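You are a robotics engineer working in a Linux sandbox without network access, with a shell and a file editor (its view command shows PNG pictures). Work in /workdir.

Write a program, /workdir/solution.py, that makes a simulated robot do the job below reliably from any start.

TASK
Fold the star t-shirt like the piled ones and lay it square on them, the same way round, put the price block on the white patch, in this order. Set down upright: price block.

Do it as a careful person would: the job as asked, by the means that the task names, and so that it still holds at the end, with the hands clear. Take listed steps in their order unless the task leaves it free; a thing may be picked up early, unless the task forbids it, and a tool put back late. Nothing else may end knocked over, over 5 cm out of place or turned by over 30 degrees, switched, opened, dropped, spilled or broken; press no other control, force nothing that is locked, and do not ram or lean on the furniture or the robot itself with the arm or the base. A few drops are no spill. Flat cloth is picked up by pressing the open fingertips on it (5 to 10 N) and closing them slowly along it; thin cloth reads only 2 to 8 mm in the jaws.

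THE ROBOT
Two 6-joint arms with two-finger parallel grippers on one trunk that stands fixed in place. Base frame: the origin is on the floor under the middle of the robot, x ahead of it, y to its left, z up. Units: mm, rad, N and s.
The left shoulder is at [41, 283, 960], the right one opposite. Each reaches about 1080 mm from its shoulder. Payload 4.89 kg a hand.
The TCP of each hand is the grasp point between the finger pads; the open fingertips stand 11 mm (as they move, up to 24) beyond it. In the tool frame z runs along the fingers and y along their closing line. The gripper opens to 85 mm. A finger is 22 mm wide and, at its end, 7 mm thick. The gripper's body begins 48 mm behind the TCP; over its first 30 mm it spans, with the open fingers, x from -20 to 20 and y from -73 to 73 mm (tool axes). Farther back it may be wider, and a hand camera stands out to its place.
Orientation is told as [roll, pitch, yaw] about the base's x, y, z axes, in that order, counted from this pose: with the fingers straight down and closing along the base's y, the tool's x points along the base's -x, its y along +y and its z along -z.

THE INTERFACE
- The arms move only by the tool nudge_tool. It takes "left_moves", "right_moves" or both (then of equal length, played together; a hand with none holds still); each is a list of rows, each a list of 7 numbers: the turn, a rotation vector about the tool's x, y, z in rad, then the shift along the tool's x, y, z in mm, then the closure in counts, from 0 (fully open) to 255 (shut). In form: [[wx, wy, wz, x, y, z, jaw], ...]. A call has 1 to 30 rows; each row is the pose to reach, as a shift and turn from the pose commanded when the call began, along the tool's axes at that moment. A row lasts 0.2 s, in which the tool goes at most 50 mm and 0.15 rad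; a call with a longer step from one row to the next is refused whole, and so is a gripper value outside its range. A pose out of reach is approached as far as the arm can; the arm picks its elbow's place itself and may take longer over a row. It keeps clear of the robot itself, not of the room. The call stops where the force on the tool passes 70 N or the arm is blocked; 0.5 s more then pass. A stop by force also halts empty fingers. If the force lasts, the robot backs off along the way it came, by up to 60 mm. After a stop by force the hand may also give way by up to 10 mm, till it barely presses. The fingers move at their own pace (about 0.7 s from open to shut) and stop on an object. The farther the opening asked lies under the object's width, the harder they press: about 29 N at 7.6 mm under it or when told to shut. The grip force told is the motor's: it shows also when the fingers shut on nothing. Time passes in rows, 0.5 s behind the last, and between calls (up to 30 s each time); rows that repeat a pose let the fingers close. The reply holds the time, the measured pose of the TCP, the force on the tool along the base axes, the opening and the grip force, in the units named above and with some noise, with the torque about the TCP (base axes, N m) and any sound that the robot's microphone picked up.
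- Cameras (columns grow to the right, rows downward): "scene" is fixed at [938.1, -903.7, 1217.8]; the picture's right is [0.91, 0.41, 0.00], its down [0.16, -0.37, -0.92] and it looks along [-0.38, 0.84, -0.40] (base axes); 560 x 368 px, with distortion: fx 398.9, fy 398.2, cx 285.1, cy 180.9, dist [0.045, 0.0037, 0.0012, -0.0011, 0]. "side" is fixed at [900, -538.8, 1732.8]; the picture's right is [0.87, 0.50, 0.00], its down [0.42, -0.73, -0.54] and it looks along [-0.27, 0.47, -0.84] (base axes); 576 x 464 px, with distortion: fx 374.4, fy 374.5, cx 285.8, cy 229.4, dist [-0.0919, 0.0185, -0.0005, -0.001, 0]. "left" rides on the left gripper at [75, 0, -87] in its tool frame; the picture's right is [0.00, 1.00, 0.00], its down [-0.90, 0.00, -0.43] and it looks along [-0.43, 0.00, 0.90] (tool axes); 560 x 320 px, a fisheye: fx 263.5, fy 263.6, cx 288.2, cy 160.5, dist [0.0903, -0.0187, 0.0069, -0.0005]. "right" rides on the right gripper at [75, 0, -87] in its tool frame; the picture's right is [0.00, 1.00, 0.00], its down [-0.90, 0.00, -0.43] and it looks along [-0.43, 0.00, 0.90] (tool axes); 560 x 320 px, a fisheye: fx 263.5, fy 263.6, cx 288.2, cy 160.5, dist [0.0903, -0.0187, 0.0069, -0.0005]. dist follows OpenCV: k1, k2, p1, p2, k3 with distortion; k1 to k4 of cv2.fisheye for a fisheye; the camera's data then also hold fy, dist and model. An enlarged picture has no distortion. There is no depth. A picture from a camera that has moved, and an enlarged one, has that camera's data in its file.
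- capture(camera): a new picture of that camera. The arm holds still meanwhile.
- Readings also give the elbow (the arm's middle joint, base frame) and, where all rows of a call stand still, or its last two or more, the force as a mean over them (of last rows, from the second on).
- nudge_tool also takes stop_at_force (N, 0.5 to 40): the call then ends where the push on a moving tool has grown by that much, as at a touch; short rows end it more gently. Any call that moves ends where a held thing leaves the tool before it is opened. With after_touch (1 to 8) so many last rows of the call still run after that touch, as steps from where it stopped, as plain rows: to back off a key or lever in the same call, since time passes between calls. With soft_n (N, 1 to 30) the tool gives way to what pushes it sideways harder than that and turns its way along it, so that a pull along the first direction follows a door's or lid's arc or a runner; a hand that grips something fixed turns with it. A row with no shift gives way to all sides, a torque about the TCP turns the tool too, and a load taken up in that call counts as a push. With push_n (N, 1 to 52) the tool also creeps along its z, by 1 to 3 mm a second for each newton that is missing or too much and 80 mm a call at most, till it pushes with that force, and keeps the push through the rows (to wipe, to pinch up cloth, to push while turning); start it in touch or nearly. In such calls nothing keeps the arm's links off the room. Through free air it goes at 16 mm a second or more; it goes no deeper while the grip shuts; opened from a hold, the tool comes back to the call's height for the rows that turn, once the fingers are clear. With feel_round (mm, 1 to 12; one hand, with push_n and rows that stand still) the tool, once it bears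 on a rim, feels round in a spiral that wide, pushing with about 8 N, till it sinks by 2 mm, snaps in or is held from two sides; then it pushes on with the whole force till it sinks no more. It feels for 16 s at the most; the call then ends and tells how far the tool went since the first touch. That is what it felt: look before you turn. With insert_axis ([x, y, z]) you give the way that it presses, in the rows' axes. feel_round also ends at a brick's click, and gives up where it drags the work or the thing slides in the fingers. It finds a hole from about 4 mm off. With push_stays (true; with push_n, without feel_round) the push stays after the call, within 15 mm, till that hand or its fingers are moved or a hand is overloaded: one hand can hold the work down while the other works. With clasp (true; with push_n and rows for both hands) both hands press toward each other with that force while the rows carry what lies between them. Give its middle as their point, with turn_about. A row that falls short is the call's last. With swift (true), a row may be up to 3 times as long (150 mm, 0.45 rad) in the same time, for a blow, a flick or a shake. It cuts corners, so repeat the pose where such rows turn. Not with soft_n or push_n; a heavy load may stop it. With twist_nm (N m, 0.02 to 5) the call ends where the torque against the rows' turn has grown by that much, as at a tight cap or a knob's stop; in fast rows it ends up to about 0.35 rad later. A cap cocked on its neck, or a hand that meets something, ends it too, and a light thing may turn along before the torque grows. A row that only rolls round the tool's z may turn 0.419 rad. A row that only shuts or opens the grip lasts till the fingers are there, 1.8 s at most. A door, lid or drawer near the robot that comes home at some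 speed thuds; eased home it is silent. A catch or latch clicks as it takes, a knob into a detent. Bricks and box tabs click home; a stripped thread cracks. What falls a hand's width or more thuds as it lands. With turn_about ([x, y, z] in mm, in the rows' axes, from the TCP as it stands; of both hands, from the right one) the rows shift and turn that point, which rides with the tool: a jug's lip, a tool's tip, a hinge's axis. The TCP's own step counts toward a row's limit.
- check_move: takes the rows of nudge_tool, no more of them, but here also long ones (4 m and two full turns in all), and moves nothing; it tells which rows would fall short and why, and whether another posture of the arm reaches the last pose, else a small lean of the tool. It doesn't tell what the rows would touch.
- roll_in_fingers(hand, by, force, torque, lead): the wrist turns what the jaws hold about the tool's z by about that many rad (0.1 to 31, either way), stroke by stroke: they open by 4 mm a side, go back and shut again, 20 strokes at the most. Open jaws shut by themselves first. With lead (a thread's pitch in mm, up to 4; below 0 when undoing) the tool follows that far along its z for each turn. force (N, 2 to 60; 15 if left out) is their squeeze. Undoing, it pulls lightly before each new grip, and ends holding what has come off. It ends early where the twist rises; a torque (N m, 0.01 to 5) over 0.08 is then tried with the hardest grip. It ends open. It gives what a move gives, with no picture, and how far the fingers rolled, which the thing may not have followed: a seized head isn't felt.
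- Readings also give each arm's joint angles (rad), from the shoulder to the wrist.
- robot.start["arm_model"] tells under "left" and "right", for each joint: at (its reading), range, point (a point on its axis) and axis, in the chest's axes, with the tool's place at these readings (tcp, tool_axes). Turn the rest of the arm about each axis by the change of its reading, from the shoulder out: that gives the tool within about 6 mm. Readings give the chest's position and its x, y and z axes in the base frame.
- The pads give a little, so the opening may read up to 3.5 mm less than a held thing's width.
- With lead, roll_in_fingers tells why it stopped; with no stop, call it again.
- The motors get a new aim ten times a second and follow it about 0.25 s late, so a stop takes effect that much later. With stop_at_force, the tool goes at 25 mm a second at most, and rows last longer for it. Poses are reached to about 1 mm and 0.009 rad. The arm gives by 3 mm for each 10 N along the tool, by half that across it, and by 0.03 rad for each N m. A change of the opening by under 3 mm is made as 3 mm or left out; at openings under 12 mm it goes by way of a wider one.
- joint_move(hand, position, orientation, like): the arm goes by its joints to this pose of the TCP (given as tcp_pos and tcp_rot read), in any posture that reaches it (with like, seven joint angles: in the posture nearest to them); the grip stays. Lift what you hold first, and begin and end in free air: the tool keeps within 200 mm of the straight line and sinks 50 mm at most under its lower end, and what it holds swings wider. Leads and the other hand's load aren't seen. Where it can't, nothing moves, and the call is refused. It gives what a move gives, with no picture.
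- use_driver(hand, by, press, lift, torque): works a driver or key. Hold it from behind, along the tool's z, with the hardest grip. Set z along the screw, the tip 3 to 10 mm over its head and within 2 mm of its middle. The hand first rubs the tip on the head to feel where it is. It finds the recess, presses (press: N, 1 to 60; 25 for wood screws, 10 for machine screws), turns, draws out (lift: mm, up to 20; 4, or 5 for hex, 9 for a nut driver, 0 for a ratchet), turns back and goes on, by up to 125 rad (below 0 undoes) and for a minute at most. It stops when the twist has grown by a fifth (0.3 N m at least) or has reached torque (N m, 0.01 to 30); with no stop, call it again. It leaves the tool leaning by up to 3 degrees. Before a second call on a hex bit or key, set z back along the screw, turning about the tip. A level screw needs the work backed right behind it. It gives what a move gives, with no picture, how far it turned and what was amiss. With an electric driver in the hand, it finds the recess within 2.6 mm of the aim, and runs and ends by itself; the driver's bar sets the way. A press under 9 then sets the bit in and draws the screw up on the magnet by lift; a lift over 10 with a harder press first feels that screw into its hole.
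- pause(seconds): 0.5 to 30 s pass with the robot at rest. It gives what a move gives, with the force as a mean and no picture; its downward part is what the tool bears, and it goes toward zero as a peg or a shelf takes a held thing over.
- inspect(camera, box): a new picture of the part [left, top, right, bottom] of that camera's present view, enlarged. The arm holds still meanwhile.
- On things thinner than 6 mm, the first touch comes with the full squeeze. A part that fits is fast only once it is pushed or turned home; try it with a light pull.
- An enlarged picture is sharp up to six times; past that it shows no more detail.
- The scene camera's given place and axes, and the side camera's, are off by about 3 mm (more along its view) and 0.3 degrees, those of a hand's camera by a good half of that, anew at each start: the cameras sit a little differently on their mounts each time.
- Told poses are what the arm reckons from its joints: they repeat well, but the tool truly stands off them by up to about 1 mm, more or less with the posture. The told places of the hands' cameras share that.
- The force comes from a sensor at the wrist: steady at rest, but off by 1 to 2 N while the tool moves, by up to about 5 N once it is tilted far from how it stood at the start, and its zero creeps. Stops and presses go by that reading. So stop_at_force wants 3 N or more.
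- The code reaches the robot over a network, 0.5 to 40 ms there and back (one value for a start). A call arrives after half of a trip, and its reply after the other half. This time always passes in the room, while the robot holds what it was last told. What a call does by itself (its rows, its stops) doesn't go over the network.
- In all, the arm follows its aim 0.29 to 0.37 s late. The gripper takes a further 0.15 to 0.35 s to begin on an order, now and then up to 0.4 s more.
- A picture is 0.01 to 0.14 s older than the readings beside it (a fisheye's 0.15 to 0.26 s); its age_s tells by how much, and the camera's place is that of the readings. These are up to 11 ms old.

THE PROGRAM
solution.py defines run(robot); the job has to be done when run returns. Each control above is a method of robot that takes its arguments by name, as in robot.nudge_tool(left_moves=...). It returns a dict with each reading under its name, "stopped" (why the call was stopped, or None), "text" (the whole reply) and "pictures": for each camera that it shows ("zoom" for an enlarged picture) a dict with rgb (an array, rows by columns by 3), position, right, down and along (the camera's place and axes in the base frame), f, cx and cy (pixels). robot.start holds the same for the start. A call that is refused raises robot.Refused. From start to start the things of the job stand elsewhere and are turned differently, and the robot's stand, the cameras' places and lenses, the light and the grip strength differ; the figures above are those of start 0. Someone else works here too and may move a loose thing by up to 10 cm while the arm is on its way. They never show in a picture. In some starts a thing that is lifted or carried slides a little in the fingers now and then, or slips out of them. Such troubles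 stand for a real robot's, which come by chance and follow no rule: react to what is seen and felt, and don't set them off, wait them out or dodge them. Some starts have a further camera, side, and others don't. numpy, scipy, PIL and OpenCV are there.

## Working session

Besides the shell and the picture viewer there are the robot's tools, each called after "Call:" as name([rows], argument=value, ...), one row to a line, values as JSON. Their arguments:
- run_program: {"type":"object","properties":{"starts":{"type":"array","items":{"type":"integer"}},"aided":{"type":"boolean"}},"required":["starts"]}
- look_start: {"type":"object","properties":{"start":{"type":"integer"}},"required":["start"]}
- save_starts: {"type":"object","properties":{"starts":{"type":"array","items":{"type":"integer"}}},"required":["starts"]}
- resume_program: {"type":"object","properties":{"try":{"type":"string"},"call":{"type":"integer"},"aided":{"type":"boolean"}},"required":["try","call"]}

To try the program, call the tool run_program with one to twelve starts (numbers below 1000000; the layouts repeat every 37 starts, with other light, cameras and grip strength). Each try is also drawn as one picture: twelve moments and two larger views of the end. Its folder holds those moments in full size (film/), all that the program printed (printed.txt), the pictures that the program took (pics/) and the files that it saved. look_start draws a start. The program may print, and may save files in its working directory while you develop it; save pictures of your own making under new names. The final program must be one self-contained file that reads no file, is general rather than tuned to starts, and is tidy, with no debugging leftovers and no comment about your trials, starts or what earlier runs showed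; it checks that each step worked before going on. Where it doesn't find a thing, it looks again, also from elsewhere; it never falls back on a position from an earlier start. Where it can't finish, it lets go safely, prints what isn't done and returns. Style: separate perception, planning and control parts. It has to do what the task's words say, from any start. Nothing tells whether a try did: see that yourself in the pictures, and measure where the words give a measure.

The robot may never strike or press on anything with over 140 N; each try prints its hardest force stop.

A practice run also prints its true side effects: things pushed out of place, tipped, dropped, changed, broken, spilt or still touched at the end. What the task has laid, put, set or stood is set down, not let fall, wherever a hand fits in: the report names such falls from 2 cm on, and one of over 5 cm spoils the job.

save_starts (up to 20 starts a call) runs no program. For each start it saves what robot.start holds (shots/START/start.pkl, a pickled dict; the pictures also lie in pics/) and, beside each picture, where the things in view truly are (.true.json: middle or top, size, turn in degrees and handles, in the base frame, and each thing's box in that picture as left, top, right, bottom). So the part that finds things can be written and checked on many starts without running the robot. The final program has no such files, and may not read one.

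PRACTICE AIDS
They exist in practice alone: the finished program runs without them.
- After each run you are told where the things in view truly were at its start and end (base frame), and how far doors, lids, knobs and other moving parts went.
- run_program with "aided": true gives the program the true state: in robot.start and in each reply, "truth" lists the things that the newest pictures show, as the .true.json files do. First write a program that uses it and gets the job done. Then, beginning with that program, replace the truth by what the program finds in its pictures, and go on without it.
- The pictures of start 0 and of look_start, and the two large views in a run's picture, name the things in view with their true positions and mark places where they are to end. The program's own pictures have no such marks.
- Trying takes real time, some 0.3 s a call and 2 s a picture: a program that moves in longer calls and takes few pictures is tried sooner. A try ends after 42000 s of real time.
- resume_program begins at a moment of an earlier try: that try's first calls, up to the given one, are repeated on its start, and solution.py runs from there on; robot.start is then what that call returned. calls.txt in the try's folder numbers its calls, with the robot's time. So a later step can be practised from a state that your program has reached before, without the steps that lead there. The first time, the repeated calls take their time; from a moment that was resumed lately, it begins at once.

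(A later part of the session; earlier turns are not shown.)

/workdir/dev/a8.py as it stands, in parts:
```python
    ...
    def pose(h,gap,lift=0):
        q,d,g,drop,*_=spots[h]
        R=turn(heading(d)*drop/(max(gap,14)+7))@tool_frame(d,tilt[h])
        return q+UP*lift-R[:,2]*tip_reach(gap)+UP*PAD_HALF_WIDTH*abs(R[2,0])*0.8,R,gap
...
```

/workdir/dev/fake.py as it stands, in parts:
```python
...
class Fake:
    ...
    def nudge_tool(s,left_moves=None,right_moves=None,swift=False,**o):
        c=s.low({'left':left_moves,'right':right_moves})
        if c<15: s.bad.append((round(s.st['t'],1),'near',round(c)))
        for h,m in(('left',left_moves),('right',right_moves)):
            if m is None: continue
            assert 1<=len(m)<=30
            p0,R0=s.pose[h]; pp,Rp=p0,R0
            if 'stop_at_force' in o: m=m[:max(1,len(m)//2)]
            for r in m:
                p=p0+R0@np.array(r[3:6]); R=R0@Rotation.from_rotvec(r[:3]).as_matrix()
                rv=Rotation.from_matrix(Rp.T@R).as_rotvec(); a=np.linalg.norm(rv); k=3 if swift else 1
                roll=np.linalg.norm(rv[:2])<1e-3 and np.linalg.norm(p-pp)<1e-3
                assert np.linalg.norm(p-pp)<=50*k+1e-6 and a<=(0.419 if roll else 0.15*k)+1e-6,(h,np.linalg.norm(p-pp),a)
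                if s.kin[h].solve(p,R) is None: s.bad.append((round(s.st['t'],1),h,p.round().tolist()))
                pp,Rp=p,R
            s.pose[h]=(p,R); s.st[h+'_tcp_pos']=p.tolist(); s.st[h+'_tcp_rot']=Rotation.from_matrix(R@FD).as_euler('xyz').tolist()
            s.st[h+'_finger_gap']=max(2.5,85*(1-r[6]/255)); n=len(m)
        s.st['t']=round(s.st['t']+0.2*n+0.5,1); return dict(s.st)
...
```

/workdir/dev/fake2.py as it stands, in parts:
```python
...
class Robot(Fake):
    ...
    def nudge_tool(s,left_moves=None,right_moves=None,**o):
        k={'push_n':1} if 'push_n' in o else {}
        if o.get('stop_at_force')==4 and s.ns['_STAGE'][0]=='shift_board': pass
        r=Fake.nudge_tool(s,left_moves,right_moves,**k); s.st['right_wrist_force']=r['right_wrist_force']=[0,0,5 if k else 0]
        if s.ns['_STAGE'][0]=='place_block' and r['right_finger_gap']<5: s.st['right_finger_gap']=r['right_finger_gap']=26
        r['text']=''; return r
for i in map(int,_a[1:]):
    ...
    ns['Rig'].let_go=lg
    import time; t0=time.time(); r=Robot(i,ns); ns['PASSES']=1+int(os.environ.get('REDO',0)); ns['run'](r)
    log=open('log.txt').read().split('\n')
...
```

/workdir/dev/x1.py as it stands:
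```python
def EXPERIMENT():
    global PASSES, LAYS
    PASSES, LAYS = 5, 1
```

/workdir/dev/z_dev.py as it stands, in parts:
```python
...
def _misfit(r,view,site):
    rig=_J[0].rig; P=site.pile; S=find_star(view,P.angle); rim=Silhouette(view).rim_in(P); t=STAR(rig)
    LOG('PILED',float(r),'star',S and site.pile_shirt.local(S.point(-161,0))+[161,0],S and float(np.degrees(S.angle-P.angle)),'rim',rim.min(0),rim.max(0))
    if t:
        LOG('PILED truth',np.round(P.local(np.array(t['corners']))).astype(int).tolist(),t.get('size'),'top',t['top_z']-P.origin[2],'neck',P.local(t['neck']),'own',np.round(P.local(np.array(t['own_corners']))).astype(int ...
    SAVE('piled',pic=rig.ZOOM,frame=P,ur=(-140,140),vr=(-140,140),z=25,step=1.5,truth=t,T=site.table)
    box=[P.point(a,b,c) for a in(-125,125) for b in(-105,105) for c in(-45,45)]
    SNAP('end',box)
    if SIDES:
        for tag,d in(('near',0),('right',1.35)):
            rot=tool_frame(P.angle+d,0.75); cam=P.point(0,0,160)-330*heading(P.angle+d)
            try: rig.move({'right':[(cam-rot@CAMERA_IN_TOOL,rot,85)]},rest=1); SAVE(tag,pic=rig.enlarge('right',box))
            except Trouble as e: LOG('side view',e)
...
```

```bash
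cd /workdir/dev; cat clear.py; python3 - <<'E'
s=open('fake2.py').read()
s=s.replace("""        if o.get('stop_at_force')==4 and s.ns['_STAGE'][0]=='shift_board': pass
""","""        stop=None
        if o.get('stop_at_force')==4 and s.ns['_STAGE'][0] in('shift_board','survey'):
            p,R=s.pose['right']; g=85*(1-right_moves[0][6]/255); dz=p[2]+R[2,2]*s.ns['tip_reach'](g)-11*abs(R[2,0])-740
            s.pose['right']=(p-[0,0,dz],R); right_moves=[[0]*6+right_moves[0][6:]]; stop='touch'
""").replace("r['text']=''; return r","r['text']=''; r['stopped']=stop; return r")
open('fake2.py','w').write(s)
E
cd ..; time (seq 0 36 | xargs -P 2 -n 3 python3 dev/fake2.py | sort -n | sed "s/'left': //g;s/'right': //g" | cut -c1-330)
```

```text
def arm_spheres(t,R,pts,ax):
    z=R[:,2]; w=t-242*z; off=pts[1]-pts[0]
    def seg(a,b,n): return [a+(b-a)*s for s in np.linspace(0,1,n)]
    groups=[[t-10*z,t+R@[0,30,-40],t+R@[0,-30,-40]],seg(t-60*z,t-142*z,3),seg(t-170*z,w-10*z,3),[t+R@[75,0,-87]],seg(w,pts[4],3)[1:],[pts[4]+unit(pts[4]-w)*40],
            seg(pts[4],pts[3],3)[1:],seg(pts[3],pts[2],8)[1:],seg(pts[1],pts[2]+off,8)]
    return np.array([p for g in groups for p in g]),np.array([i for i,g in enumerate(groups) for p in g])
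0 t 814.1 cpu 12 bad 0 [] ["{0.0, 0.0}", 'fold [186.0, 440.0] 0.0', "{0.0, 0.0}", 'fold [186.0, 440.0] 0.0', "{0.0, 0.0}", 'fold [186.0, 440.0] 0.0', "{0.0, 0.0}", 'fold [186.0, 440.0] 0.0', "{0.0, 0.0}", 'fold [186.0, 440.0] 0.0'] ['The shirt is taken up anew: the fingers get no hold of the side fold.', 'The shirt is taken up a
1 t 915.5 cpu 20 bad 0 [] ["{0.4, 0.2}", 'fold [186.0, 520.0] 0.0', 'push 100 0.2', 'push -100 0.19', "{0.4, 0.2}", 'fold [186.0, 520.0] 0.0', 'push 100 0.2', 'push -100 0.19', "{0.4, 0.2}", 'fold [186.0, 520.0] 0.0', 'push 100 0.2', 'push -100 0.19', "{0.4, 0.2}", 'fold [186.0, 520.0] 0.0', 'push 100 0.2', 'push -100 0.19', "{0
2 t 814.9 cpu 12 bad 0 [] ["{0.0, 0.0}", 'fold [186.0, 440.0] 0.0', "{0.0, 0.0}", 'fold [186.0, 440.0] 0.0', "{0.0, 0.0}", 'fold [186.0, 440.0] 0.0', "{0.0, 0.0}", 'fold [186.0, 440.0] 0.0', "{0.0, 0.0}", 'fold [186.0, 440.0] 0.0'] ['The shirt is taken up anew: the fingers get no hold of the side fold.', 'The shirt is taken up a
3 t 812.7 cpu 12 bad 0 [] ["{0.0, 0.0}", 'fold [186.0, 440.0] 0.0', "{0.0, 0.0}", 'fold [186.0, 440.0] 0.0', "{0.0, 0.0}", 'fold [186.0, 440.0] 0.0', "{0.0, 0.0}", 'fold [186.0, 440.0] 0.0', "{0.0, 0.0}", 'fold [186.0, 440.0] 0.0'] ['The shirt is taken up anew: the fingers get no hold of the side fold.', 'The shirt is taken up a
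4 t 911.3 cpu 13 bad 0 [] ["{0.1, 0.0}", 'fold [186.0, 440.0] 0.0', 'push 40 0.2', 'push -40 0.2', "{0.1, 0.0}", 'fold [186.0, 440.0] 0.0', 'push 40 0.2', 'push -40 0.2', "{0.1, 0.0}", 'fold [186.0, 440.0] 0.0', 'push 40 0.2', 'push -40 0.2', "{0.1, 0.0}", 'fold [186.0, 440.0] 0.0', 'push 40 0.2', 'push -40 0.2', "{0.1, 0.0}", '
5 t 813.9 cpu 13 bad 0 [] ["{0.05, 0.05}", 'fold [186.0, 440.0] 0.0', "{0.05, 0.05}", 'fold [186.0, 440.0] 0.0', "{0.05, 0.05}", 'fold [186.0, 440.0] 0.0', "{0.05, 0.05}", 'fold [186.0, 440.0] 0.0', "{0.05, 0.05}", 'fold [186.0, 440.0] 0.0'] ['The shirt is taken up anew: the fingers get no hold of the side fold.', 'The shirt is 
6 t 817.1 cpu 12 bad 0 [] ["{0.0, 0.0}", 'fold [186.0, 440.0] 0.0', "{0.0, 0.0}", 'fold [186.0, 440.0] 0.0', "{0.0, 0.0}", 'fold [186.0, 440.0] 0.0', "{0.0, 0.0}", 'fold [186.0, 440.0] 0.0', "{0.0, 0.0}", 'fold [186.0, 440.0] 0.0'] ['The shirt is taken up anew: the fingers get no hold of the side fold.', 'The shirt is taken up a
7 t 813.5 cpu 13 bad 5 [(108.6, 'near', 5), (263.7, 'near', 5), (418.8, 'near', 5)] ["{0.0, 0.1}", 'fold [186.0, 440.0] 0.0', "{0.0, 0.1}", 'fold [186.0, 440.0] 0.0', "{0.0, 0.1}", 'fold [186.0, 440.0] 0.0', "{0.0, 0.1}", 'fold [186.0, 440.0] 0.0', "{0.0, 0.1}", 'fold [186.0, 440.0] 0.0'] ['The shirt is taken up anew: the finger
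8 t 201.7 cpu 3 bad 28 [(56.1, 'left', [344.0, 482.0, 1175.0]), (56.1, 'left', [303.0, 490.0, 1175.0]), (57.8, 'near', 5)] [] ['The shirt is taken up anew: the cloth is out of reach.', 'The shirt is taken up anew: the table is out of reach.', 'The shirt is taken up anew: the table is out of reach.', 'The shirt is taken up anew: 
9 t 816.3 cpu 11 bad 0 [] ["{0.0, 0.0}", 'fold [186.0, 440.0] 0.0', "{0.0, 0.0}", 'fold [186.0, 440.0] 0.0', "{0.0, 0.0}", 'fold [186.0, 440.0] 0.0', "{0.0, 0.0}", 'fold [186.0, 440.0] 0.0', "{0.0, 0.0}", 'fold [186.0, 440.0] 0.0'] ['The shirt is taken up anew: the fingers get no hold of the side fold.', 'The shirt is taken up a
10 t 814.1 cpu 12 bad 0 [] ["{0.0, 0.0}", 'fold [186.0, 440.0] 0.0', "{0.0, 0.0}", 'fold [186.0, 440.0] 0.0', "{0.0, 0.0}", 'fold [186.0, 440.0] 0.0', "{0.0, 0.0}", 'fold [186.0, 440.0] 0.0', "{0.0, 0.0}", 'fold [186.0, 440.0] 0.0'] ['The shirt is taken up anew: the fingers get no hold of the side fold.', 'The shirt is taken up 
11 t 826.5 cpu 11 bad 0 [] ["{0.0, 0.0}", 'fold [186.0, 440.0] 0.0', "{0.0, 0.0}", 'fold [186.0, 440.0] 0.0', "{0.0, 0.0}", 'fold [186.0, 440.0] 0.0', "{0.0, 0.0}", 'fold [186.0, 440.0] 0.0', "{0.0, 0.0}", 'fold [186.0, 440.0] 0.0'] ['The shirt is taken up anew: the fingers get no hold of the side fold.', 'The shirt is taken up 
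12 t 215.7 cpu 5 bad 2 [(102.8, 'near', -5), (158.4, 'near', -5)] [] ['The shirt is taken up anew: the cloth is out of reach.', 'The shirt is taken up anew: the cloth is out of reach.', 'The shirt is taken up anew: the cloth is out of reach.', 'The shirt is taken up anew: the cloth is out of reach.', 'The shirt is taken up anew:
13 t 809.5 cpu 14 bad 5 [(100.8, 'near', 13), (255.5, 'near', 13), (410.2, 'near', 13)] ["{0.1, 0.15}", 'fold [186.0, 440.0] 0.0', "{0.1, 0.15}", 'fold [186.0, 440.0] 0.0', "{0.1, 0.15}", 'fold [186.0, 440.0] 0.0', "{0.1, 0.15}", 'fold [186.0, 440.0] 0.0', "{0.1, 0.15}", 'fold [186.0, 440.0] 0.0'] ['The shirt is taken up anew: t
14 t 912.5 cpu 22 bad 0 [] ["{0.42, 0.24}", 'fold [186.0, 520.0] 0.0', 'push 100 0.2', 'push -100 0.2', "{0.42, 0.24}", 'fold [186.0, 520.0] 0.0', 'push 100 0.2', 'push -100 0.2', "{0.42, 0.24}", 'fold [186.0, 520.0] 0.0', 'push 100 0.2', 'push -100 0.2', "{0.42, 0.24}", 'fold [186.0, 520.0] 0.0', 'push 100 0.2', 'push -100 0.2'
15 t 815.1 cpu 15 bad 0 [] ["{0.1, 0.0}", 'fold [186.0, 440.0] 0.0', "{0.1, 0.0}", 'fold [186.0, 440.0] 0.0', "{0.1, 0.0}", 'fold [186.0, 440.0] 0.0', "{0.1, 0.0}", 'fold [186.0, 440.0] 0.0', "{0.1, 0.0}", 'fold [186.0, 440.0] 0.0'] ['The shirt is taken up anew: the fingers get no hold of the side fold.', 'The shirt is taken up 
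16 t 815.7 cpu 12 bad 0 [] ["{0.0, 0.0}", 'fold [186.0, 440.0] 0.0', "{0.0, 0.0}", 'fold [186.0, 440.0] 0.0', "{0.0, 0.0}", 'fold [186.0, 440.0] 0.0', "{0.0, 0.0}", 'fold [186.0, 440.0] 0.0', "{0.0, 0.0}", 'fold [186.0, 440.0] 0.0'] ['The shirt is taken up anew: the fingers get no hold of the side fold.', 'The shirt is taken up 
17 t 822.1 cpu 12 bad 0 [] ["{0.0, 0.05}", 'fold [186.0, 440.0] 0.0', "{0.0, 0.05}", 'fold [186.0, 440.0] 0.0', "{0.0, 0.05}", 'fold [186.0, 440.0] 0.0', "{0.0, 0.05}", 'fold [186.0, 440.0] 0.0', "{0.0, 0.05}", 'fold [186.0, 440.0] 0.0'] ['The shirt is taken up anew: the fingers get no hold of the side fold.', 'The shirt is take
18 t 404.2 cpu 48 bad 15 [(93.0, 'near', 1), (100.2, 'near', -85), (102.5, 'near', -53)] [] ['The shirt is taken up anew: the arms find no clear way.', 'The shirt is taken up anew: the arms find no clear way.', 'The shirt is taken up anew: the arms find no clear way.', 'The shirt is taken up anew: the arms find no clear way.', '
19 t 812.5 cpu 14 bad 15 [(102.4, 'near', 13), (105.7, 'near', 15), (108.6, 'near', 14)] ["{0.05, 0.2}", 'fold [186.0, 440.0] 0.0', "{0.05, 0.2}", 'fold [186.0, 440.0] 0.0', "{0.05, 0.2}", 'fold [186.0, 440.0] 0.0', "{0.05, 0.2}", 'fold [186.0, 440.0] 0.0', "{0.05, 0.2}", 'fold [186.0, 440.0] 0.0'] ['The shirt is taken up anew: 
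20 t 907.5 cpu 15 bad 0 [] ["{0.15, 0.0}", 'fold [186.0, 440.0] 0.0', 'push 40 0.2', 'push -40 0.2', "{0.15, 0.0}", 'fold [186.0, 440.0] 0.0', 'push 40 0.2', 'push -40 0.2', "{0.15, 0.0}", 'fold [186.0, 440.0] 0.0', 'push 40 0.2', 'push -40 0.2', "{0.15, 0.0}", 'fold [186.0, 440.0] 0.0', 'push 40 0.2', 'push -40 0.2', "{0.15, 0.
21 t 908.9 cpu 15 bad 0 [] ["{0.15, 0.0}", 'fold [186.0, 480.0] 0.0', 'push 80 0.2', 'push -80 0.2', "{0.15, 0.0}", 'fold [186.0, 480.0] 0.0', 'push 80 0.2', 'push -80 0.2', "{0.15, 0.0}", 'fold [186.0, 480.0] 0.0', 'push 80 0.2', 'push -80 0.2', "{0.15, 0.0}", 'fold [186.0, 480.0] 0.0', 'push 80 0.2', 'push -80 0.2', "{0.15, 0.
22 t 908.9 cpu 15 bad 0 [] ["{0.15, 0.0}", 'fold [186.0, 440.0] 0.0', 'push 40 0.2', 'push -40 0.2', "{0.15, 0.0}", 'fold [186.0, 440.0] 0.0', 'push 40 0.2', 'push -40 0.2', "{0.15, 0.0}", 'fold [186.0, 440.0] 0.0', 'push 40 0.2', 'push -40 0.2', "{0.15, 0.0}", 'fold [186.0, 440.0] 0.0', 'push 40 0.2', 'push -40 0.2', "{0.15, 0.
23 t 826.1 cpu 11 bad 0 [] ["{0.0, 0.0}", 'fold [186.0, 440.0] 0.0', "{0.0, 0.0}", 'fold [186.0, 440.0] 0.0', "{0.0, 0.0}", 'fold [186.0, 440.0] 0.0', "{0.0, 0.0}", 'fold [186.0, 440.0] 0.0', "{0.0, 0.0}", 'fold [186.0, 440.0] 0.0'] ['The shirt is taken up anew: the fingers get no hold of the side fold.', 'The shirt is taken up 
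24 t 909.9 cpu 14 bad 5 [(102.8, 'near', 14), (277.1, 'near', 14), (451.4, 'near', 14)] ["{0.15, 0.0}", 'fold [186.0, 440.0] 0.0', 'push 40 0.2', 'push -40 0.2', "{0.15, 0.0}", 'fold [186.0, 440.0] 0.0', 'push 40 0.2', 'push -40 0.2', "{0.15, 0.0}", 'fold [186.0, 440.0] 0.0', 'push 40 0.2', 'push -40 0.2', "{0.15, 0.0}", 'fold [
25 t 816.5 cpu 13 bad 0 [] ["{0.0, 0.0}", 'fold [186.0, 440.0] 0.0', "{0.0, 0.0}", 'fold [186.0, 440.0] 0.0', "{0.0, 0.0}", 'fold [186.0, 440.0] 0.0', "{0.0, 0.0}", 'fold [186.0, 440.0] 0.0', "{0.0, 0.0}", 'fold [186.0, 440.0] 0.0'] ['The shirt is taken up anew: the fingers get no hold of the side fold.', 'The shirt is taken up 
26 t 812.7 cpu 13 bad 5 [(102.8, 'near', 14), (257.7, 'near', 14), (412.6, 'near', 14)] ["{0.1, 0.0}", 'fold [186.0, 440.0] 0.0', "{0.1, 0.0}", 'fold [186.0, 440.0] 0.0', "{0.1, 0.0}", 'fold [186.0, 440.0] 0.0', "{0.1, 0.0}", 'fold [186.0, 440.0] 0.0', "{0.1, 0.0}", 'fold [186.0, 440.0] 0.0'] ['The shirt is taken up anew: the fi
27 t 814.9 cpu 11 bad 0 [] ["{0.0, 0.0}", 'fold [186.0, 440.0] 0.0', "{0.0, 0.0}", 'fold [186.0, 440.0] 0.0', "{0.0, 0.0}", 'fold [186.0, 440.0] 0.0', "{0.0, 0.0}", 'fold [186.0, 440.0] 0.0', "{0.0, 0.0}", 'fold [186.0, 440.0] 0.0'] ['The shirt is taken up anew: the fingers get no hold of the side fold.', 'The shirt is taken up 
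28 t 832.1 cpu 14 bad 10 [(75.9, 'near', -95), (78.6, 'near', -92), (234.6, 'near', -95)] ["{0.3, 0.39}", 'fold [186.0, 440.0] 0.0', "{0.3, 0.39}", 'fold [186.0, 440.0] 0.0', "{0.3, 0.39}", 'fold [186.0, 440.0] 0.0', "{0.3, 0.39}", 'fold [186.0, 440.0] 0.0', "{0.3, 0.39}", 'fold [186.0, 440.0] 0.0'] ['The shirt is taken up anew:
29 t 907.1 cpu 20 bad 0 [] ["{0.43, 0.2}", 'fold [186.0, 440.0] 0.0', 'push 40 0.2', 'push -40 0.2', "{0.43, 0.2}", 'fold [186.0, 440.0] 0.0', 'push 40 0.2', 'push -40 0.2', "{0.43, 0.2}", 'fold [186.0, 440.0] 0.0', 'push 40 0.2', 'push -40 0.2', "{0.43, 0.2}", 'fold [186.0, 440.0] 0.0', 'push 40 0.2', 'push -40 0.2', "{0.43, 0.
30 t 815.7 cpu 12 bad 0 [] ["{0.0, 0.0}", 'fold [186.0, 440.0] 0.0', "{0.0, 0.0}", 'fold [186.0, 440.0] 0.0', "{0.0, 0.0}", 'fold [186.0, 440.0] 0.0', "{0.0, 0.0}", 'fold [186.0, 440.0] 0.0', "{0.0, 0.0}", 'fold [186.0, 440.0] 0.0'] ['The shirt is taken up anew: the fingers get no hold of the side fold.', 'The shirt is taken up 
31 t 817.5 cpu 12 bad 0 [] ["{0.0, 0.0}", 'fold [186.0, 440.0] 0.0', "{0.0, 0.0}", 'fold [186.0, 440.0] 0.0', "{0.0, 0.0}", 'fold [186.0, 440.0] 0.0', "{0.0, 0.0}", 'fold [186.0, 440.0] 0.0', "{0.0, 0.0}", 'fold [186.0, 440.0] 0.0'] ['The shirt is taken up anew: the fingers get no hold of the side fold.', 'The shirt is taken up 
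32 t 220.3 cpu 5 bad 33 [(55.9, 'left', [356.0, 452.0, 1175.0]), (55.9, 'left', [315.0, 462.0, 1175.0]), (57.6, 'left', [335.0, 461.0, 1160.0])] [] ['The shirt is taken up anew: a place is out of reach.', 'The shirt is taken up anew: a place is out of reach.', 'The shirt is taken up anew: a place is out of reach.', 'The shirt is
33 t 815.3 cpu 12 bad 0 [] ["{0.0, 0.0}", 'fold [186.0, 440.0] 0.0', "{0.0, 0.0}", 'fold [186.0, 440.0] 0.0', "{0.0, 0.0}", 'fold [186.0, 440.0] 0.0', "{0.0, 0.0}", 'fold [186.0, 440.0] 0.0', "{0.0, 0.0}", 'fold [186.0, 440.0] 0.0'] ['The shirt is taken up anew: the fingers get no hold of the side fold.', 'The shirt is taken up 
34 t 907.9 cpu 20 bad 0 [] ["{0.43, 0.2}", 'fold [186.0, 440.0] 0.0', 'push 40 0.2', 'push -40 0.22', "{0.43, 0.2}", 'fold [186.0, 440.0] 0.0', 'push 40 0.2', 'push -40 0.22', "{0.43, 0.2}", 'fold [186.0, 440.0] 0.0', 'push 40 0.2', 'push -40 0.22', "{0.43, 0.2}", 'fold [186.0, 440.0] 0.0', 'push 40 0.2', 'push -40 0.22', "{0.43
35 t 811.7 cpu 13 bad 5 [(108.2, 'near', 5), (263.1, 'near', 5), (418.0, 'near', 5)] ["{0.0, 0.1}", 'fold [186.0, 440.0] 0.0', "{0.0, 0.1}", 'fold [186.0, 440.0] 0.0', "{0.0, 0.1}", 'fold [186.0, 440.0] 0.0', "{0.0, 0.1}", 'fold [186.0, 440.0] 0.0', "{0.0, 0.1}", 'fold [186.0, 440.0] 0.0'] ['The shirt is taken up anew: the finge
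36 t 906.9 cpu 19 bad 0 [] ["{0.43, 0.2}", 'fold [186.0, 440.0] 0.0', 'push 40 0.2', 'push -40 0.2', "{0.43, 0.2}", 'fold [186.0, 440.0] 0.0', 'push 40 0.2', 'push -40 0.2', "{0.43, 0.2}", 'fold [186.0, 440.0] 0.0', 'push 40 0.2', 'push -40 0.2', "{0.43, 0.2}", 'fold [186.0, 440.0] 0.0', 'push 40 0.2', 'push -40 0.2', "{0.43, 0.
real	4m36.285s
user	8m38.398s
sys	0m5.138s
```

```bash
cd /workdir/dev; sed -i "s/max(2.5,85\*(1-r\[6\]\/255))/max(4.0,85*(1-r[6]\/255))/" fake.py; sed -i "s/ns\['PASSES'\]=1+/ns.pop('EXPERIMENT',0); ns['PASSES']=1+/" fake2.py; cd ..; time (echo 0 1 4 14 21 29 36 28 7 19 | xargs -P 2 -n 5 python3 dev/fake2.py | sort -n | sed "s/'left': //g;s/'right': //g" | cut -c1-260)
```

```text
0 t 182.8 cpu 3 bad 1 [(139.4, 'near', -2)] ["{0.0, 0.0}", 'fold [186.0, 440.0] 0.0', "{0.3, 0.2}", "{0.5, 0.3}"] [] 
1 t 202.0 cpu 5 bad 0 [] ["{0.4, 0.2}", 'fold [186.0, 520.0] 0.0', 'push 100 0.2', "{0.37, 0.4}", "{0.75, 0.38}", 'push -100 0.19'] [] 
4 t 205.0 cpu 3 bad 2 [(150.6, 'near', -17), (152.9, 'near', 11)] ["{0.1, 0.0}", 'fold [186.0, 440.0] 0.0', 'push 40 0.2', "{0.3, 0.25}", "{0.85, 0.3}", 'push -40 0.2'] [] 
7 t 182.8 cpu 3 bad 1 [(108.6, 'near', 5)] ["{0.0, 0.1}", 'fold [186.0, 440.0] 0.0', "{0.3, 0.35}", "{0.3, 0.3}"] [] 
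14 t 203.4 cpu 5 bad 0 [] ["{0.42, 0.24}", 'fold [186.0, 520.0] 0.0', 'push 100 0.2', "{0.37, 0.5}", "{0.93, 0.42}", 'push -100 0.2'] [] 
19 t 183.2 cpu 3 bad 3 [(102.4, 'near', 13), (105.7, 'near', 15), (108.6, 'near', 14)] ["{0.05, 0.2}", 'fold [186.0, 440.0] 0.0', "{0.3, 0.5}", "{0.4, 0.31}"] [] 
21 t 202.4 cpu 4 bad 0 [] ["{0.15, 0.0}", 'fold [186.0, 480.0] 0.0', 'push 80 0.2', "{0.32, 0.25}", "{0.65, 0.3}", 'push -80 0.2'] [] 
28 t 186.4 cpu 3 bad 2 [(75.9, 'near', -95), (78.6, 'near', -92)] ["{0.3, 0.39}", 'fold [186.0, 440.0] 0.0', "{0.3, 0.35}", "{0.3, 0.3}"] [] 
29 t 202.8 cpu 5 bad 0 [] ["{0.43, 0.2}", 'fold [186.0, 440.0] 0.0', 'push 40 0.2', "{0.37, 0.45}", "{0.94, 0.38}", 'push -40 0.2'] [] 
36 t 201.0 cpu 5 bad 0 [] ["{0.43, 0.2}", 'fold [186.0, 440.0] 0.0', 'push 40 0.2', "{0.37, 0.45}", "{0.98, 0.38}", 'push -40 0.2'] [] 
real	0m20.619s
user	0m39.037s
sys	0m0.378s
```

```bash
cd /workdir/dev; sed -i 's/PASSES, LAYS = 5, 1/PASSES, LAYS = 4, 1/' x1.py; ./build.sh f1_geom.py f2_see.py f3_plan.py f4_rig.py f5_job.py z_dev.py x1.py; cat > sum.sh <<'E'
#!/bin/bash
cd /workdir/runs; for d in $1_*; do s=${d##*start}; echo -n "$s L$((${s%%_*}%37)): "; grep -E "^(!!|TIP|fit|pinch F|flat|half|PILED [0-9i]|tilts|Trace)" $d/log.txt | sed -E "s/TIP ([0-9?]) (\[[^]]*\] )?([0-9]+).*/T\1:\3/; s/fit ([0-9.]+).*/f\1/; s/flat hem ([-0-9]+).*/hem\1/; s/The shirt is taken up anew: //; s/a move ended early: //; s/'left': //; s/'right': //; s/tilts //; s/; the commanded.*//; s/ b -.*//; s/half waist //" | cut -c1-90 | tr '\n' ';' | cut -c1-${2:-900}; echo; done
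E
chmod +x sum.sh
```

```text
built
```

Call:
run_program(starts=[3404,3405,3407,3408,3413,3418,3421,3423,3425,3432,3433,3440], aided=true)

```text
start 3404: the program ran to its end; ended at 278 s after 157 calls; force stops 0; side effects: none; picture: runs/022_start3404/film.png
truly, at the start (base frame, mm): blue star t-shirt middle [835.0, 458.0, 778.0], its own corners (two of the hem, then the upper outer ends) [[775.0, 491.0, 746.0], [824.0, 464.0, 745.0], [816.0, 362.0, 745.0], [822.0, 558.0, 749.0]], the middle of its top edge [912.0, 412.0, 745.0], 21% lying open; price block middle [723.0, -442.0, 755.0], turned 123.0 degrees; white patch top [652.0, -204.0, 748.0], turned -90.0 degrees; folded blue t-shirt middle [825.0, -209.0, 779.0], turned -89.0 degrees; black stall board middle [790.0, -204.0, 744.0], turned -90.0 degrees; folded blue t-shirt middle [835.0, -205.0, 758.0], turned -91.0 degrees; white tub middle [828.0, 458.0, 780.0], turned -118.0 degrees
truly, at the end (base frame, mm): blue star t-shirt middle [817.0, -203.0, 807.0], its own corners (two of the hem, then the upper outer ends) [[922.0, -214.0, 791.0], [900.0, -281.0, 791.0], [836.0, -240.0, 807.0], [821.0, -186.0, 790.0]], the middle of its top edge [914.0, -185.0, 803.0], 28% lying open; price block middle [654.0, -204.0, 763.0], turned 90.0 degrees; white patch top [652.0, -204.0, 748.0], turned -90.0 degrees; folded blue t-shirt middle [825.0, -209.0, 779.0], turned -89.0 degrees; black stall board middle [790.0, -204.0, 744.0], turned -90.0 degrees; white tub middle [828.0, 452.0, 780.0], turned -118.0 degrees; folded blue t-shirt middle [835.0, -205.0, 758.0], turned -91.0 degrees
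The shirt is taken up anew: the hands did not hold opposite corners.

start 3405: the program ran to its end; ended at 267 s after 138 calls; force stops 0; side effects: none; picture: runs/022_start3405/film.png
truly, at the start (base frame, mm): blue star t-shirt middle [900.0, 374.0, 778.0], its own corners (two of the hem, then the upper outer ends) [[835.0, 352.0, 746.0], [888.0, 369.0, 745.0], [957.0, 294.0, 745.0], [818.0, 433.0, 749.0]], the middle of its top edge [986.0, 398.0, 745.0], 21% lying open; price block middle [833.0, -511.0, 755.0], turned 90.0 degrees; white patch top [748.0, -326.0, 748.0], turned -89.0 degrees
truly, at the end (base frame, mm): blue star t-shirt middle [891.0, 16.0, 769.0], its own corners (two of the hem, then the upper outer ends) [[872.0, 122.0, 750.0], [908.0, 47.0, 767.0], [927.0, -44.0, 746.0], [956.0, -28.0, 749.0]], the middle of its top edge [916.0, 71.0, 741.0], 19% lying open; price block middle [833.0, -511.0, 755.0], turned 90.0 degrees; white patch top [748.0, -326.0, 748.0], turned -89.0 degrees; folded blue t-shirt middle [921.0, -326.0, 779.0], turned -87.0 degrees; black stall board middle [886.0, -322.0, 744.0], turned -89.0 degrees; white tub middle [896.0, 368.0, 780.0], turned -72.0 degrees; folded blue t-shirt middle [931.0, -321.0, 758.0], turned -90.0 degrees
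The shirt is taken up anew: the hands did not hold opposite corners.
The shirt is taken up anew: the hands did not hold opposite corners.
The shirt is taken up anew: the hands did not hold opposite corners.
The shirt is taken up anew: the hands did not hold opposite corners.
Not done: folding the shirt, as it did not come out right.
Not done: placing the price block, which comes after the shirt.

start 3407: the program ran to its end; ended at 295 s after 154 calls; force stops 0; side effects: none; picture: runs/022_start3407/film.png
truly, at the start (base frame, mm): blue star t-shirt middle [885.0, 386.0, 778.0], its own corners (two of the hem, then the upper outer ends) [[817.0, 378.0, 746.0], [873.0, 384.0, 745.0], [924.0, 297.0, 745.0], [817.0, 461.0, 749.0]], the middle of its top edge [974.0, 392.0, 745.0], 20% lying open; price block middle [701.0, -462.0, 755.0], turned 96.0 degrees; white patch top [656.0, -275.0, 748.0], turned -88.0 degrees; folded blue t-shirt middle [828.0, -273.0, 779.0], turned -86.0 degrees; black stall board middle [793.0, -270.0, 744.0], turned -88.0 degrees; folded blue t-shirt middle [840.0, -267.0, 758.0], turned -89.0 degrees; white tub middle [879.0, 382.0, 780.0], turned -83.0 degrees
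truly, at the end (base frame, mm): blue star t-shirt middle [767.0, 53.0, 768.0], its own corners (two of the hem, then the upper outer ends) [[765.0, 116.0, 742.0], [765.0, 121.0, 766.0], [854.0, 56.0, 741.0], [777.0, 20.0, 741.0]], the middle of its top edge [805.0, 18.0, 745.0], 19% lying open; price block middle [701.0, -462.0, 755.0], turned 96.0 degrees; white patch top [656.0, -275.0, 748.0], turned -88.0 degrees; folded blue t-shirt middle [828.0, -273.0, 779.0], turned -86.0 degrees; black stall board middle [793.0, -270.0, 744.0], turned -88.0 degrees; folded blue t-shirt middle [840.0, -267.0, 758.0], turned -89.0 degrees; white tub middle [878.0, 382.0, 780.0], turned -83.0 degrees
The shirt is taken up anew: the hands did not hold opposite corners.
The shirt is taken up anew: the hands did not hold opposite corners.
The shirt is taken up anew: the star is not to be seen.
The shirt is taken up anew: the hands did not hold opposite corners.
Not done: folding the shirt, as it did not come out right.
Not done: placing the price block, which comes after the shirt.

start 3408: the program ran to its end; ended at 265 s after 150 calls; force stops 0; side effects: none; picture: runs/022_start3408/film.png
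truly, at the start (base frame, mm): blue star t-shirt middle [850.0, 316.0, 778.0], its own corners (two of the hem, then the upper outer ends) [[789.0, 283.0, 746.0], [839.0, 309.0, 745.0], [919.0, 246.0, 745.0], [759.0, 360.0, 749.0]], the middle of its top edge [930.0, 354.0, 745.0], 20% lying open; price block middle [784.0, -497.0, 755.0], turned 84.0 degrees; white patch top [699.0, -271.0, 748.0], turned -89.0 degrees; folded blue t-shirt middle [871.0, -272.0, 779.0], turned -87.0 degrees; black stall board middle [836.0, -268.0, 744.0], turned -89.0 degrees; folded blue t-shirt middle [882.0, -266.0, 758.0], turned -90.0 degrees; white tub middle [846.0, 310.0, 780.0], turned -62.0 degrees; purple dotty washi roll middle [819.0, -677.0, 747.0], turned -48.0 degrees
truly, at the end (base frame, mm): blue star t-shirt middle [867.0, -285.0, 805.0], its own corners (two of the hem, then the upper outer ends) [[980.0, -258.0, 791.0], [974.0, -336.0, 791.0], [885.0, -339.0, 814.0], [897.0, -281.0, 797.0]], the middle of its top edge [959.0, -269.0, 804.0], 30% lying open; price block middle [697.0, -280.0, 763.0], turned 92.0 degrees; white patch top [698.0, -279.0, 748.0], turned -88.0 degrees; folded blue t-shirt middle [870.0, -278.0, 779.0], turned -87.0 degrees; black stall board middle [835.0, -275.0, 744.0], turned -88.0 degrees; white tub middle [848.0, 307.0, 780.0], turned -61.0 degrees; folded blue t-shirt middle [882.0, -272.0, 758.0], turned -89.0 degrees
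Not done well: the shirt lies on the pile, but 24 mm off.

start 3413: the program ran to its end; ended at 224 s after 135 calls; force stops 0; side effects: none; picture: runs/022_start3413/film.png
truly, at the start (base frame, mm): blue star t-shirt middle [674.0, 296.0, 778.0], its own corners (two of the hem, then the upper outer ends) [[607.0, 311.0, 746.0], [662.0, 299.0, 745.0], [681.0, 199.0, 745.0], [634.0, 389.0, 749.0]], the middle of its top edge [760.0, 273.0, 745.0], 21% lying open; price block middle [586.0, -537.0, 755.0], turned 58.0 degrees; white patch top [558.0, -324.0, 748.0], turned -92.0 degrees; folded blue t-shirt middle [730.0, -335.0, 779.0], turned -91.0 degrees; white tub middle [667.0, 295.0, 780.0], turned -103.0 degrees; black stall board middle [695.0, -329.0, 744.0], turned -92.0 degrees; folded blue t-shirt middle [740.0, -332.0, 758.0], turned -93.0 degrees
truly, at the end (base frame, mm): blue star t-shirt middle [725.0, -341.0, 802.0], its own corners (two of the hem, then the upper outer ends) [[812.0, -327.0, 795.0], [808.0, -429.0, 790.0], [738.0, -355.0, 801.0], [737.0, -347.0, 793.0]], the middle of its top edge [834.0, -328.0, 796.0], 32% lying open; price block middle [559.0, -329.0, 763.0], turned 88.0 degrees; white patch top [558.0, -324.0, 748.0], turned -92.0 degrees; white tub middle [668.0, 292.0, 780.0], turned -103.0 degrees; folded blue t-shirt middle [730.0, -335.0, 779.0], turned -91.0 degrees; black stall board middle [695.0, -329.0, 744.0], turned -92.0 degrees; folded blue t-shirt middle [740.0, -332.0, 758.0], turned -93.0 degrees

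start 3418: the program ran to its end; ended at 352 s after 196 calls; force stops 0; side effects: none; picture: runs/022_start3418/film.png
truly, at the start (base frame, mm): blue star t-shirt middle [911.0, 331.0, 778.0], its own corners (two of the hem, then the upper outer ends) [[844.0, 317.0, 746.0], [899.0, 328.0, 745.0], [958.0, 245.0, 745.0], [836.0, 399.0, 749.0]], the middle of its top edge [999.0, 345.0, 745.0], 21% lying open; price block middle [843.0, -475.0, 755.0], turned 114.0 degrees; white patch top [760.0, -289.0, 748.0], turned -87.0 degrees
truly, at the end (base frame, mm): blue star t-shirt middle [924.0, -303.0, 806.0], its own corners (two of the hem, then the upper outer ends) [[997.0, -330.0, 791.0], [985.0, -351.0, 792.0], [919.0, -328.0, 809.0], [991.0, -314.0, 793.0]], the middle of its top edge [1036.0, -302.0, 791.0], 30% lying open; price block middle [765.0, -289.0, 763.0], turned 87.0 degrees; white patch top [766.0, -283.0, 748.0], turned -92.0 degrees; white tub middle [908.0, 326.0, 780.0], turned -78.0 degrees; black stall board middle [904.0, -289.0, 744.0], turned -92.0 degrees; folded blue t-shirt middle [938.0, -295.0, 779.0], turned -91.0 degrees; folded blue t-shirt middle [948.0, -293.0, 758.0], turned -94.0 degrees
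Not done well: the shirt lies on the pile, but 24 mm off.
The price block: it is no longer where it was seen.
The price block: it is no longer where it was seen.

start 3421: the program ran to its end; ended at 269 s after 135 calls; force stops 0; side effects: none; picture: runs/022_start3421/film.png
truly, at the start (base frame, mm): blue star t-shirt middle [829.0, 508.0, 778.0], its own corners (two of the hem, then the upper outer ends) [[760.0, 501.0, 746.0], [816.0, 506.0, 745.0], [866.0, 417.0, 745.0], [762.0, 584.0, 749.0]], the middle of its top edge [918.0, 512.0, 745.0], 21% lying open; price block middle [689.0, -299.0, 755.0], turned 116.0 degrees; white patch top [605.0, -115.0, 748.0], turned -94.0 degrees; folded blue t-shirt middle [777.0, -131.0, 779.0], turned -92.0 degrees; black stall board middle [742.0, -124.0, 744.0], turned -94.0 degrees; folded blue t-shirt middle [787.0, -130.0, 758.0], turned -95.0 degrees; white tub middle [823.0, 504.0, 780.0], turned -84.0 degrees
truly, at the end (base frame, mm): blue star t-shirt middle [707.0, 213.0, 776.0], its own corners (two of the hem, then the upper outer ends) [[755.0, 166.0, 742.0], [683.0, 215.0, 746.0], [751.0, 314.0, 743.0], [668.0, 230.0, 748.0]], the middle of its top edge [686.0, 274.0, 783.0], 16% lying open; price block middle [689.0, -299.0, 755.0], turned 116.0 degrees; white patch top [605.0, -115.0, 748.0], turned -94.0 degrees; folded blue t-shirt middle [777.0, -131.0, 779.0], turned -92.0 degrees; black stall board middle [742.0, -124.0, 744.0], turned -94.0 degrees; folded blue t-shirt middle [787.0, -130.0, 758.0], turned -95.0 degrees; white tub middle [824.0, 505.0, 780.0], turned -85.0 degrees
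The shirt is taken up anew: the hands did not hold opposite corners.
The shirt is taken up anew: the hands did not hold opposite corners.
The shirt is taken up anew: a move ended early: stopped in row 12 (right hand): the held thing left the tool; the commanded pose is now the measured o
The shirt is taken up anew: the hands did not hold opposite corners.
Not done: folding the shirt, as it did not come out right.
Not done: placing the price block, which comes after the shirt.

start 3423: the program ran to its end; ended at 264 s after 138 calls; force stops 0; side effects: none; picture: runs/022_start3423/film.png
truly, at the start (base frame, mm): blue star t-shirt middle [917.0, 440.0, 778.0], its own corners (two of the hem, then the upper outer ends) [[850.0, 451.0, 746.0], [905.0, 441.0, 745.0], [930.0, 343.0, 745.0], [872.0, 530.0, 749.0]], the middle of its top edge [1004.0, 421.0, 745.0], 20% lying open; price block middle [782.0, -363.0, 755.0], turned 102.0 degrees; white patch top [709.0, -140.0, 748.0], turned -90.0 degrees; white tub middle [911.0, 438.0, 780.0], turned -99.0 degrees; black stall board middle [846.0, -139.0, 744.0], turned -90.0 degrees; folded blue t-shirt middle [881.0, -144.0, 779.0], turned -89.0 degrees; folded blue t-shirt middle [891.0, -139.0, 758.0], turned -91.0 degrees
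truly, at the end (base frame, mm): blue star t-shirt middle [829.0, 223.0, 774.0], its own corners (two of the hem, then the upper outer ends) [[831.0, 212.0, 753.0], [782.0, 254.0, 787.0], [791.0, 221.0, 741.0], [750.0, 185.0, 775.0]], the middle of its top edge [812.0, 201.0, 765.0], 13% lying open; price block middle [782.0, -363.0, 755.0], turned 102.0 degrees; white patch top [709.0, -140.0, 748.0], turned -90.0 degrees; folded blue t-shirt middle [881.0, -144.0, 779.0], turned -89.0 degrees; black stall board middle [846.0, -139.0, 744.0], turned -90.0 degrees; folded blue t-shirt middle [891.0, -139.0, 758.0], turned -91.0 degrees; white tub middle [911.0, 438.0, 780.0], turned -99.0 degrees
The shirt is taken up anew: the hands did not hold opposite corners.
The shirt is taken up anew: the hands did not hold opposite corners.
The shirt is taken up anew: the hands did not hold opposite corners.
The shirt is taken up anew: the hands did not hold opposite corners.
Not done: folding the shirt, as it did not come out right.
Not done: placing the price block, which comes after the shirt.
Not done: putting the tub back, as the tub is out of reach.

start 3425: the program ran to its end; ended at 258 s after 138 calls; force stops 0; side effects: none; picture: runs/022_start3425/film.png
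truly, at the start (base frame, mm): blue star t-shirt middle [879.0, 273.0, 778.0], its own corners (two of the hem, then the upper outer ends) [[816.0, 301.0, 746.0], [867.0, 278.0, 745.0], [867.0, 176.0, 745.0], [857.0, 372.0, 749.0]], the middle of its top edge [958.0, 234.0, 745.0], 21% lying open; price block middle [795.0, -500.0, 755.0], turned 81.0 degrees; white patch top [706.0, -330.0, 748.0], turned -89.0 degrees; black stall board middle [843.0, -328.0, 744.0], turned -89.0 degrees; folded blue t-shirt middle [878.0, -332.0, 779.0], turned -88.0 degrees; folded blue t-shirt middle [888.0, -327.0, 758.0], turned -90.0 degrees; white tub middle [871.0, 273.0, 780.0], turned -114.0 degrees
truly, at the end (base frame, mm): blue star t-shirt middle [856.0, 19.0, 771.0], its own corners (two of the hem, then the upper outer ends) [[812.0, -67.0, 742.0], [818.0, 12.0, 746.0], [794.0, 59.0, 784.0], [846.0, -70.0, 759.0]], the middle of its top edge [762.0, 22.0, 753.0], 18% lying open; price block middle [795.0, -500.0, 755.0], turned 81.0 degrees; white patch top [706.0, -330.0, 748.0], turned -89.0 degrees; folded blue t-shirt middle [878.0, -332.0, 779.0], turned -88.0 degrees; black stall board middle [843.0, -328.0, 744.0], turned -89.0 degrees; white tub middle [871.0, 269.0, 780.0], turned -113.0 degrees; folded blue t-shirt middle [888.0, -327.0, 758.0], turned -90.0 degrees
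The shirt is taken up anew: the hands did not hold opposite corners.
The shirt is taken up anew: the hands did not hold opposite corners.
The shirt is taken up anew: the hands did not hold opposite corners.
The shirt is taken up anew: the hands did not hold opposite corners.
Not done: folding the shirt, as it did not come out right.
Not done: placing the price block, which comes after the shirt.
Not done: putting the tub back, as the tub is out of reach.

start 3432: the program ran to its end; ended at 14 s after 9 calls; force stops 0; side effects: none; picture: runs/022_start3432/film.png
truly, at the start (base frame, mm): blue star t-shirt middle [721.0, 729.0, 778.0], its own corners (two of the hem, then the upper outer ends) [[656.0, 751.0, 746.0], [709.0, 732.0, 745.0], [717.0, 631.0, 745.0], [692.0, 825.0, 749.0]], the middle of its top edge [803.0, 695.0, 745.0], 21% lying open; price block middle [597.0, -174.0, 755.0], turned 111.0 degrees; white patch top [507.0, 36.0, 748.0], turned -86.0 degrees; folded blue t-shirt middle [679.0, 44.0, 779.0], turned -84.0 degrees; folded blue t-shirt middle [691.0, 52.0, 758.0], turned -87.0 degrees; black stall board middle [644.0, 46.0, 744.0], turned -86.0 degrees; white tub middle [714.0, 728.0, 780.0], turned -109.0 degrees
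truly, at the end (base frame, mm): blue star t-shirt middle [721.0, 729.0, 778.0], its own corners (two of the hem, then the upper outer ends) [[656.0, 751.0, 746.0], [709.0, 732.0, 745.0], [717.0, 631.0, 745.0], [692.0, 825.0, 749.0]], the middle of its top edge [803.0, 695.0, 745.0], 21% lying open; price block middle [597.0, -174.0, 755.0], turned 111.0 degrees; white patch top [507.0, 36.0, 748.0], turned -86.0 degrees; folded blue t-shirt middle [679.0, 44.0, 779.0], turned -84.0 degrees; black stall board middle [644.0, 46.0, 744.0], turned -86.0 degrees; folded blue t-shirt middle [691.0, 52.0, 758.0], turned -87.0 degrees
Not done: the whole job, as the table is not to be felt.

start 3433: the program ran to its end; ended at 264 s after 138 calls; force stops 0; side effects: none; picture: runs/022_start3433/film.png
truly, at the start (base frame, mm): blue star t-shirt middle [936.0, 398.0, 778.0], its own corners (two of the hem, then the upper outer ends) [[871.0, 375.0, 746.0], [924.0, 393.0, 745.0], [993.0, 319.0, 745.0], [853.0, 456.0, 749.0]], the middle of its top edge [1021.0, 423.0, 745.0], 21% lying open; price block middle [806.0, -450.0, 755.0], turned 123.0 degrees; white patch top [753.0, -237.0, 748.0], turned -90.0 degrees; black stall board middle [890.0, -238.0, 744.0], turned -90.0 degrees; folded blue t-shirt middle [925.0, -243.0, 779.0], turned -89.0 degrees; folded blue t-shirt middle [935.0, -239.0, 758.0], turned -92.0 degrees
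truly, at the end (base frame, mm): blue star t-shirt middle [892.0, 109.0, 773.0], its own corners (two of the hem, then the upper outer ends) [[826.0, 148.0, 753.0], [870.0, 106.0, 741.0], [927.0, 43.0, 741.0], [845.0, 161.0, 769.0]], the middle of its top edge [839.0, 107.0, 794.0], 15% lying open; price block middle [806.0, -450.0, 755.0], turned 123.0 degrees; white patch top [753.0, -237.0, 748.0], turned -90.0 degrees; folded blue t-shirt middle [925.0, -243.0, 779.0], turned -89.0 degrees; black stall board middle [890.0, -238.0, 744.0], turned -90.0 degrees; folded blue t-shirt middle [935.0, -239.0, 758.0], turned -92.0 degrees; white tub middle [932.0, 394.0, 780.0], turned -71.0 degrees
The shirt is taken up anew: the hands did not hold opposite corners.
The shirt is taken up anew: the hem corner was in the right hand.
The shirt is taken up anew: the hands did not hold opposite corners.
The shirt is taken up anew: the hands did not hold opposite corners.
Not done: folding the shirt, as it did not come out right.
Not done: placing the price block, which comes after the shirt.

start 3440: the program ran to its end; ended at 264 s after 152 calls; force stops 0; side effects: none; picture: runs/022_start3440/film.png
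truly, at the start (base frame, mm): blue star t-shirt middle [865.0, 458.0, 778.0], its own corners (two of the hem, then the upper outer ends) [[797.0, 470.0, 746.0], [853.0, 460.0, 745.0], [877.0, 361.0, 745.0], [821.0, 549.0, 749.0]], the middle of its top edge [952.0, 439.0, 745.0], 21% lying open; price block middle [827.0, -410.0, 755.0], turned 97.0 degrees; white patch top [754.0, -241.0, 748.0], turned -90.0 degrees; white tub middle [858.0, 456.0, 780.0], turned -100.0 degrees
truly, at the end (base frame, mm): blue star t-shirt middle [941.0, -258.0, 805.0], its own corners (two of the hem, then the upper outer ends) [[1034.0, -281.0, 794.0], [994.0, -357.0, 792.0], [961.0, -294.0, 810.0], [986.0, -289.0, 791.0]], the middle of its top edge [1051.0, -267.0, 794.0], 27% lying open; price block middle [764.0, -229.0, 763.0], turned 83.0 degrees; white patch top [767.0, -228.0, 748.0], turned -98.0 degrees; white tub middle [861.0, 456.0, 780.0], turned -100.0 degrees; folded blue t-shirt middle [937.0, -255.0, 779.0], turned -96.0 degrees; black stall board middle [903.0, -246.0, 744.0], turned -98.0 degrees; folded blue t-shirt middle [947.0, -258.0, 758.0], turned -99.0 degrees
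```

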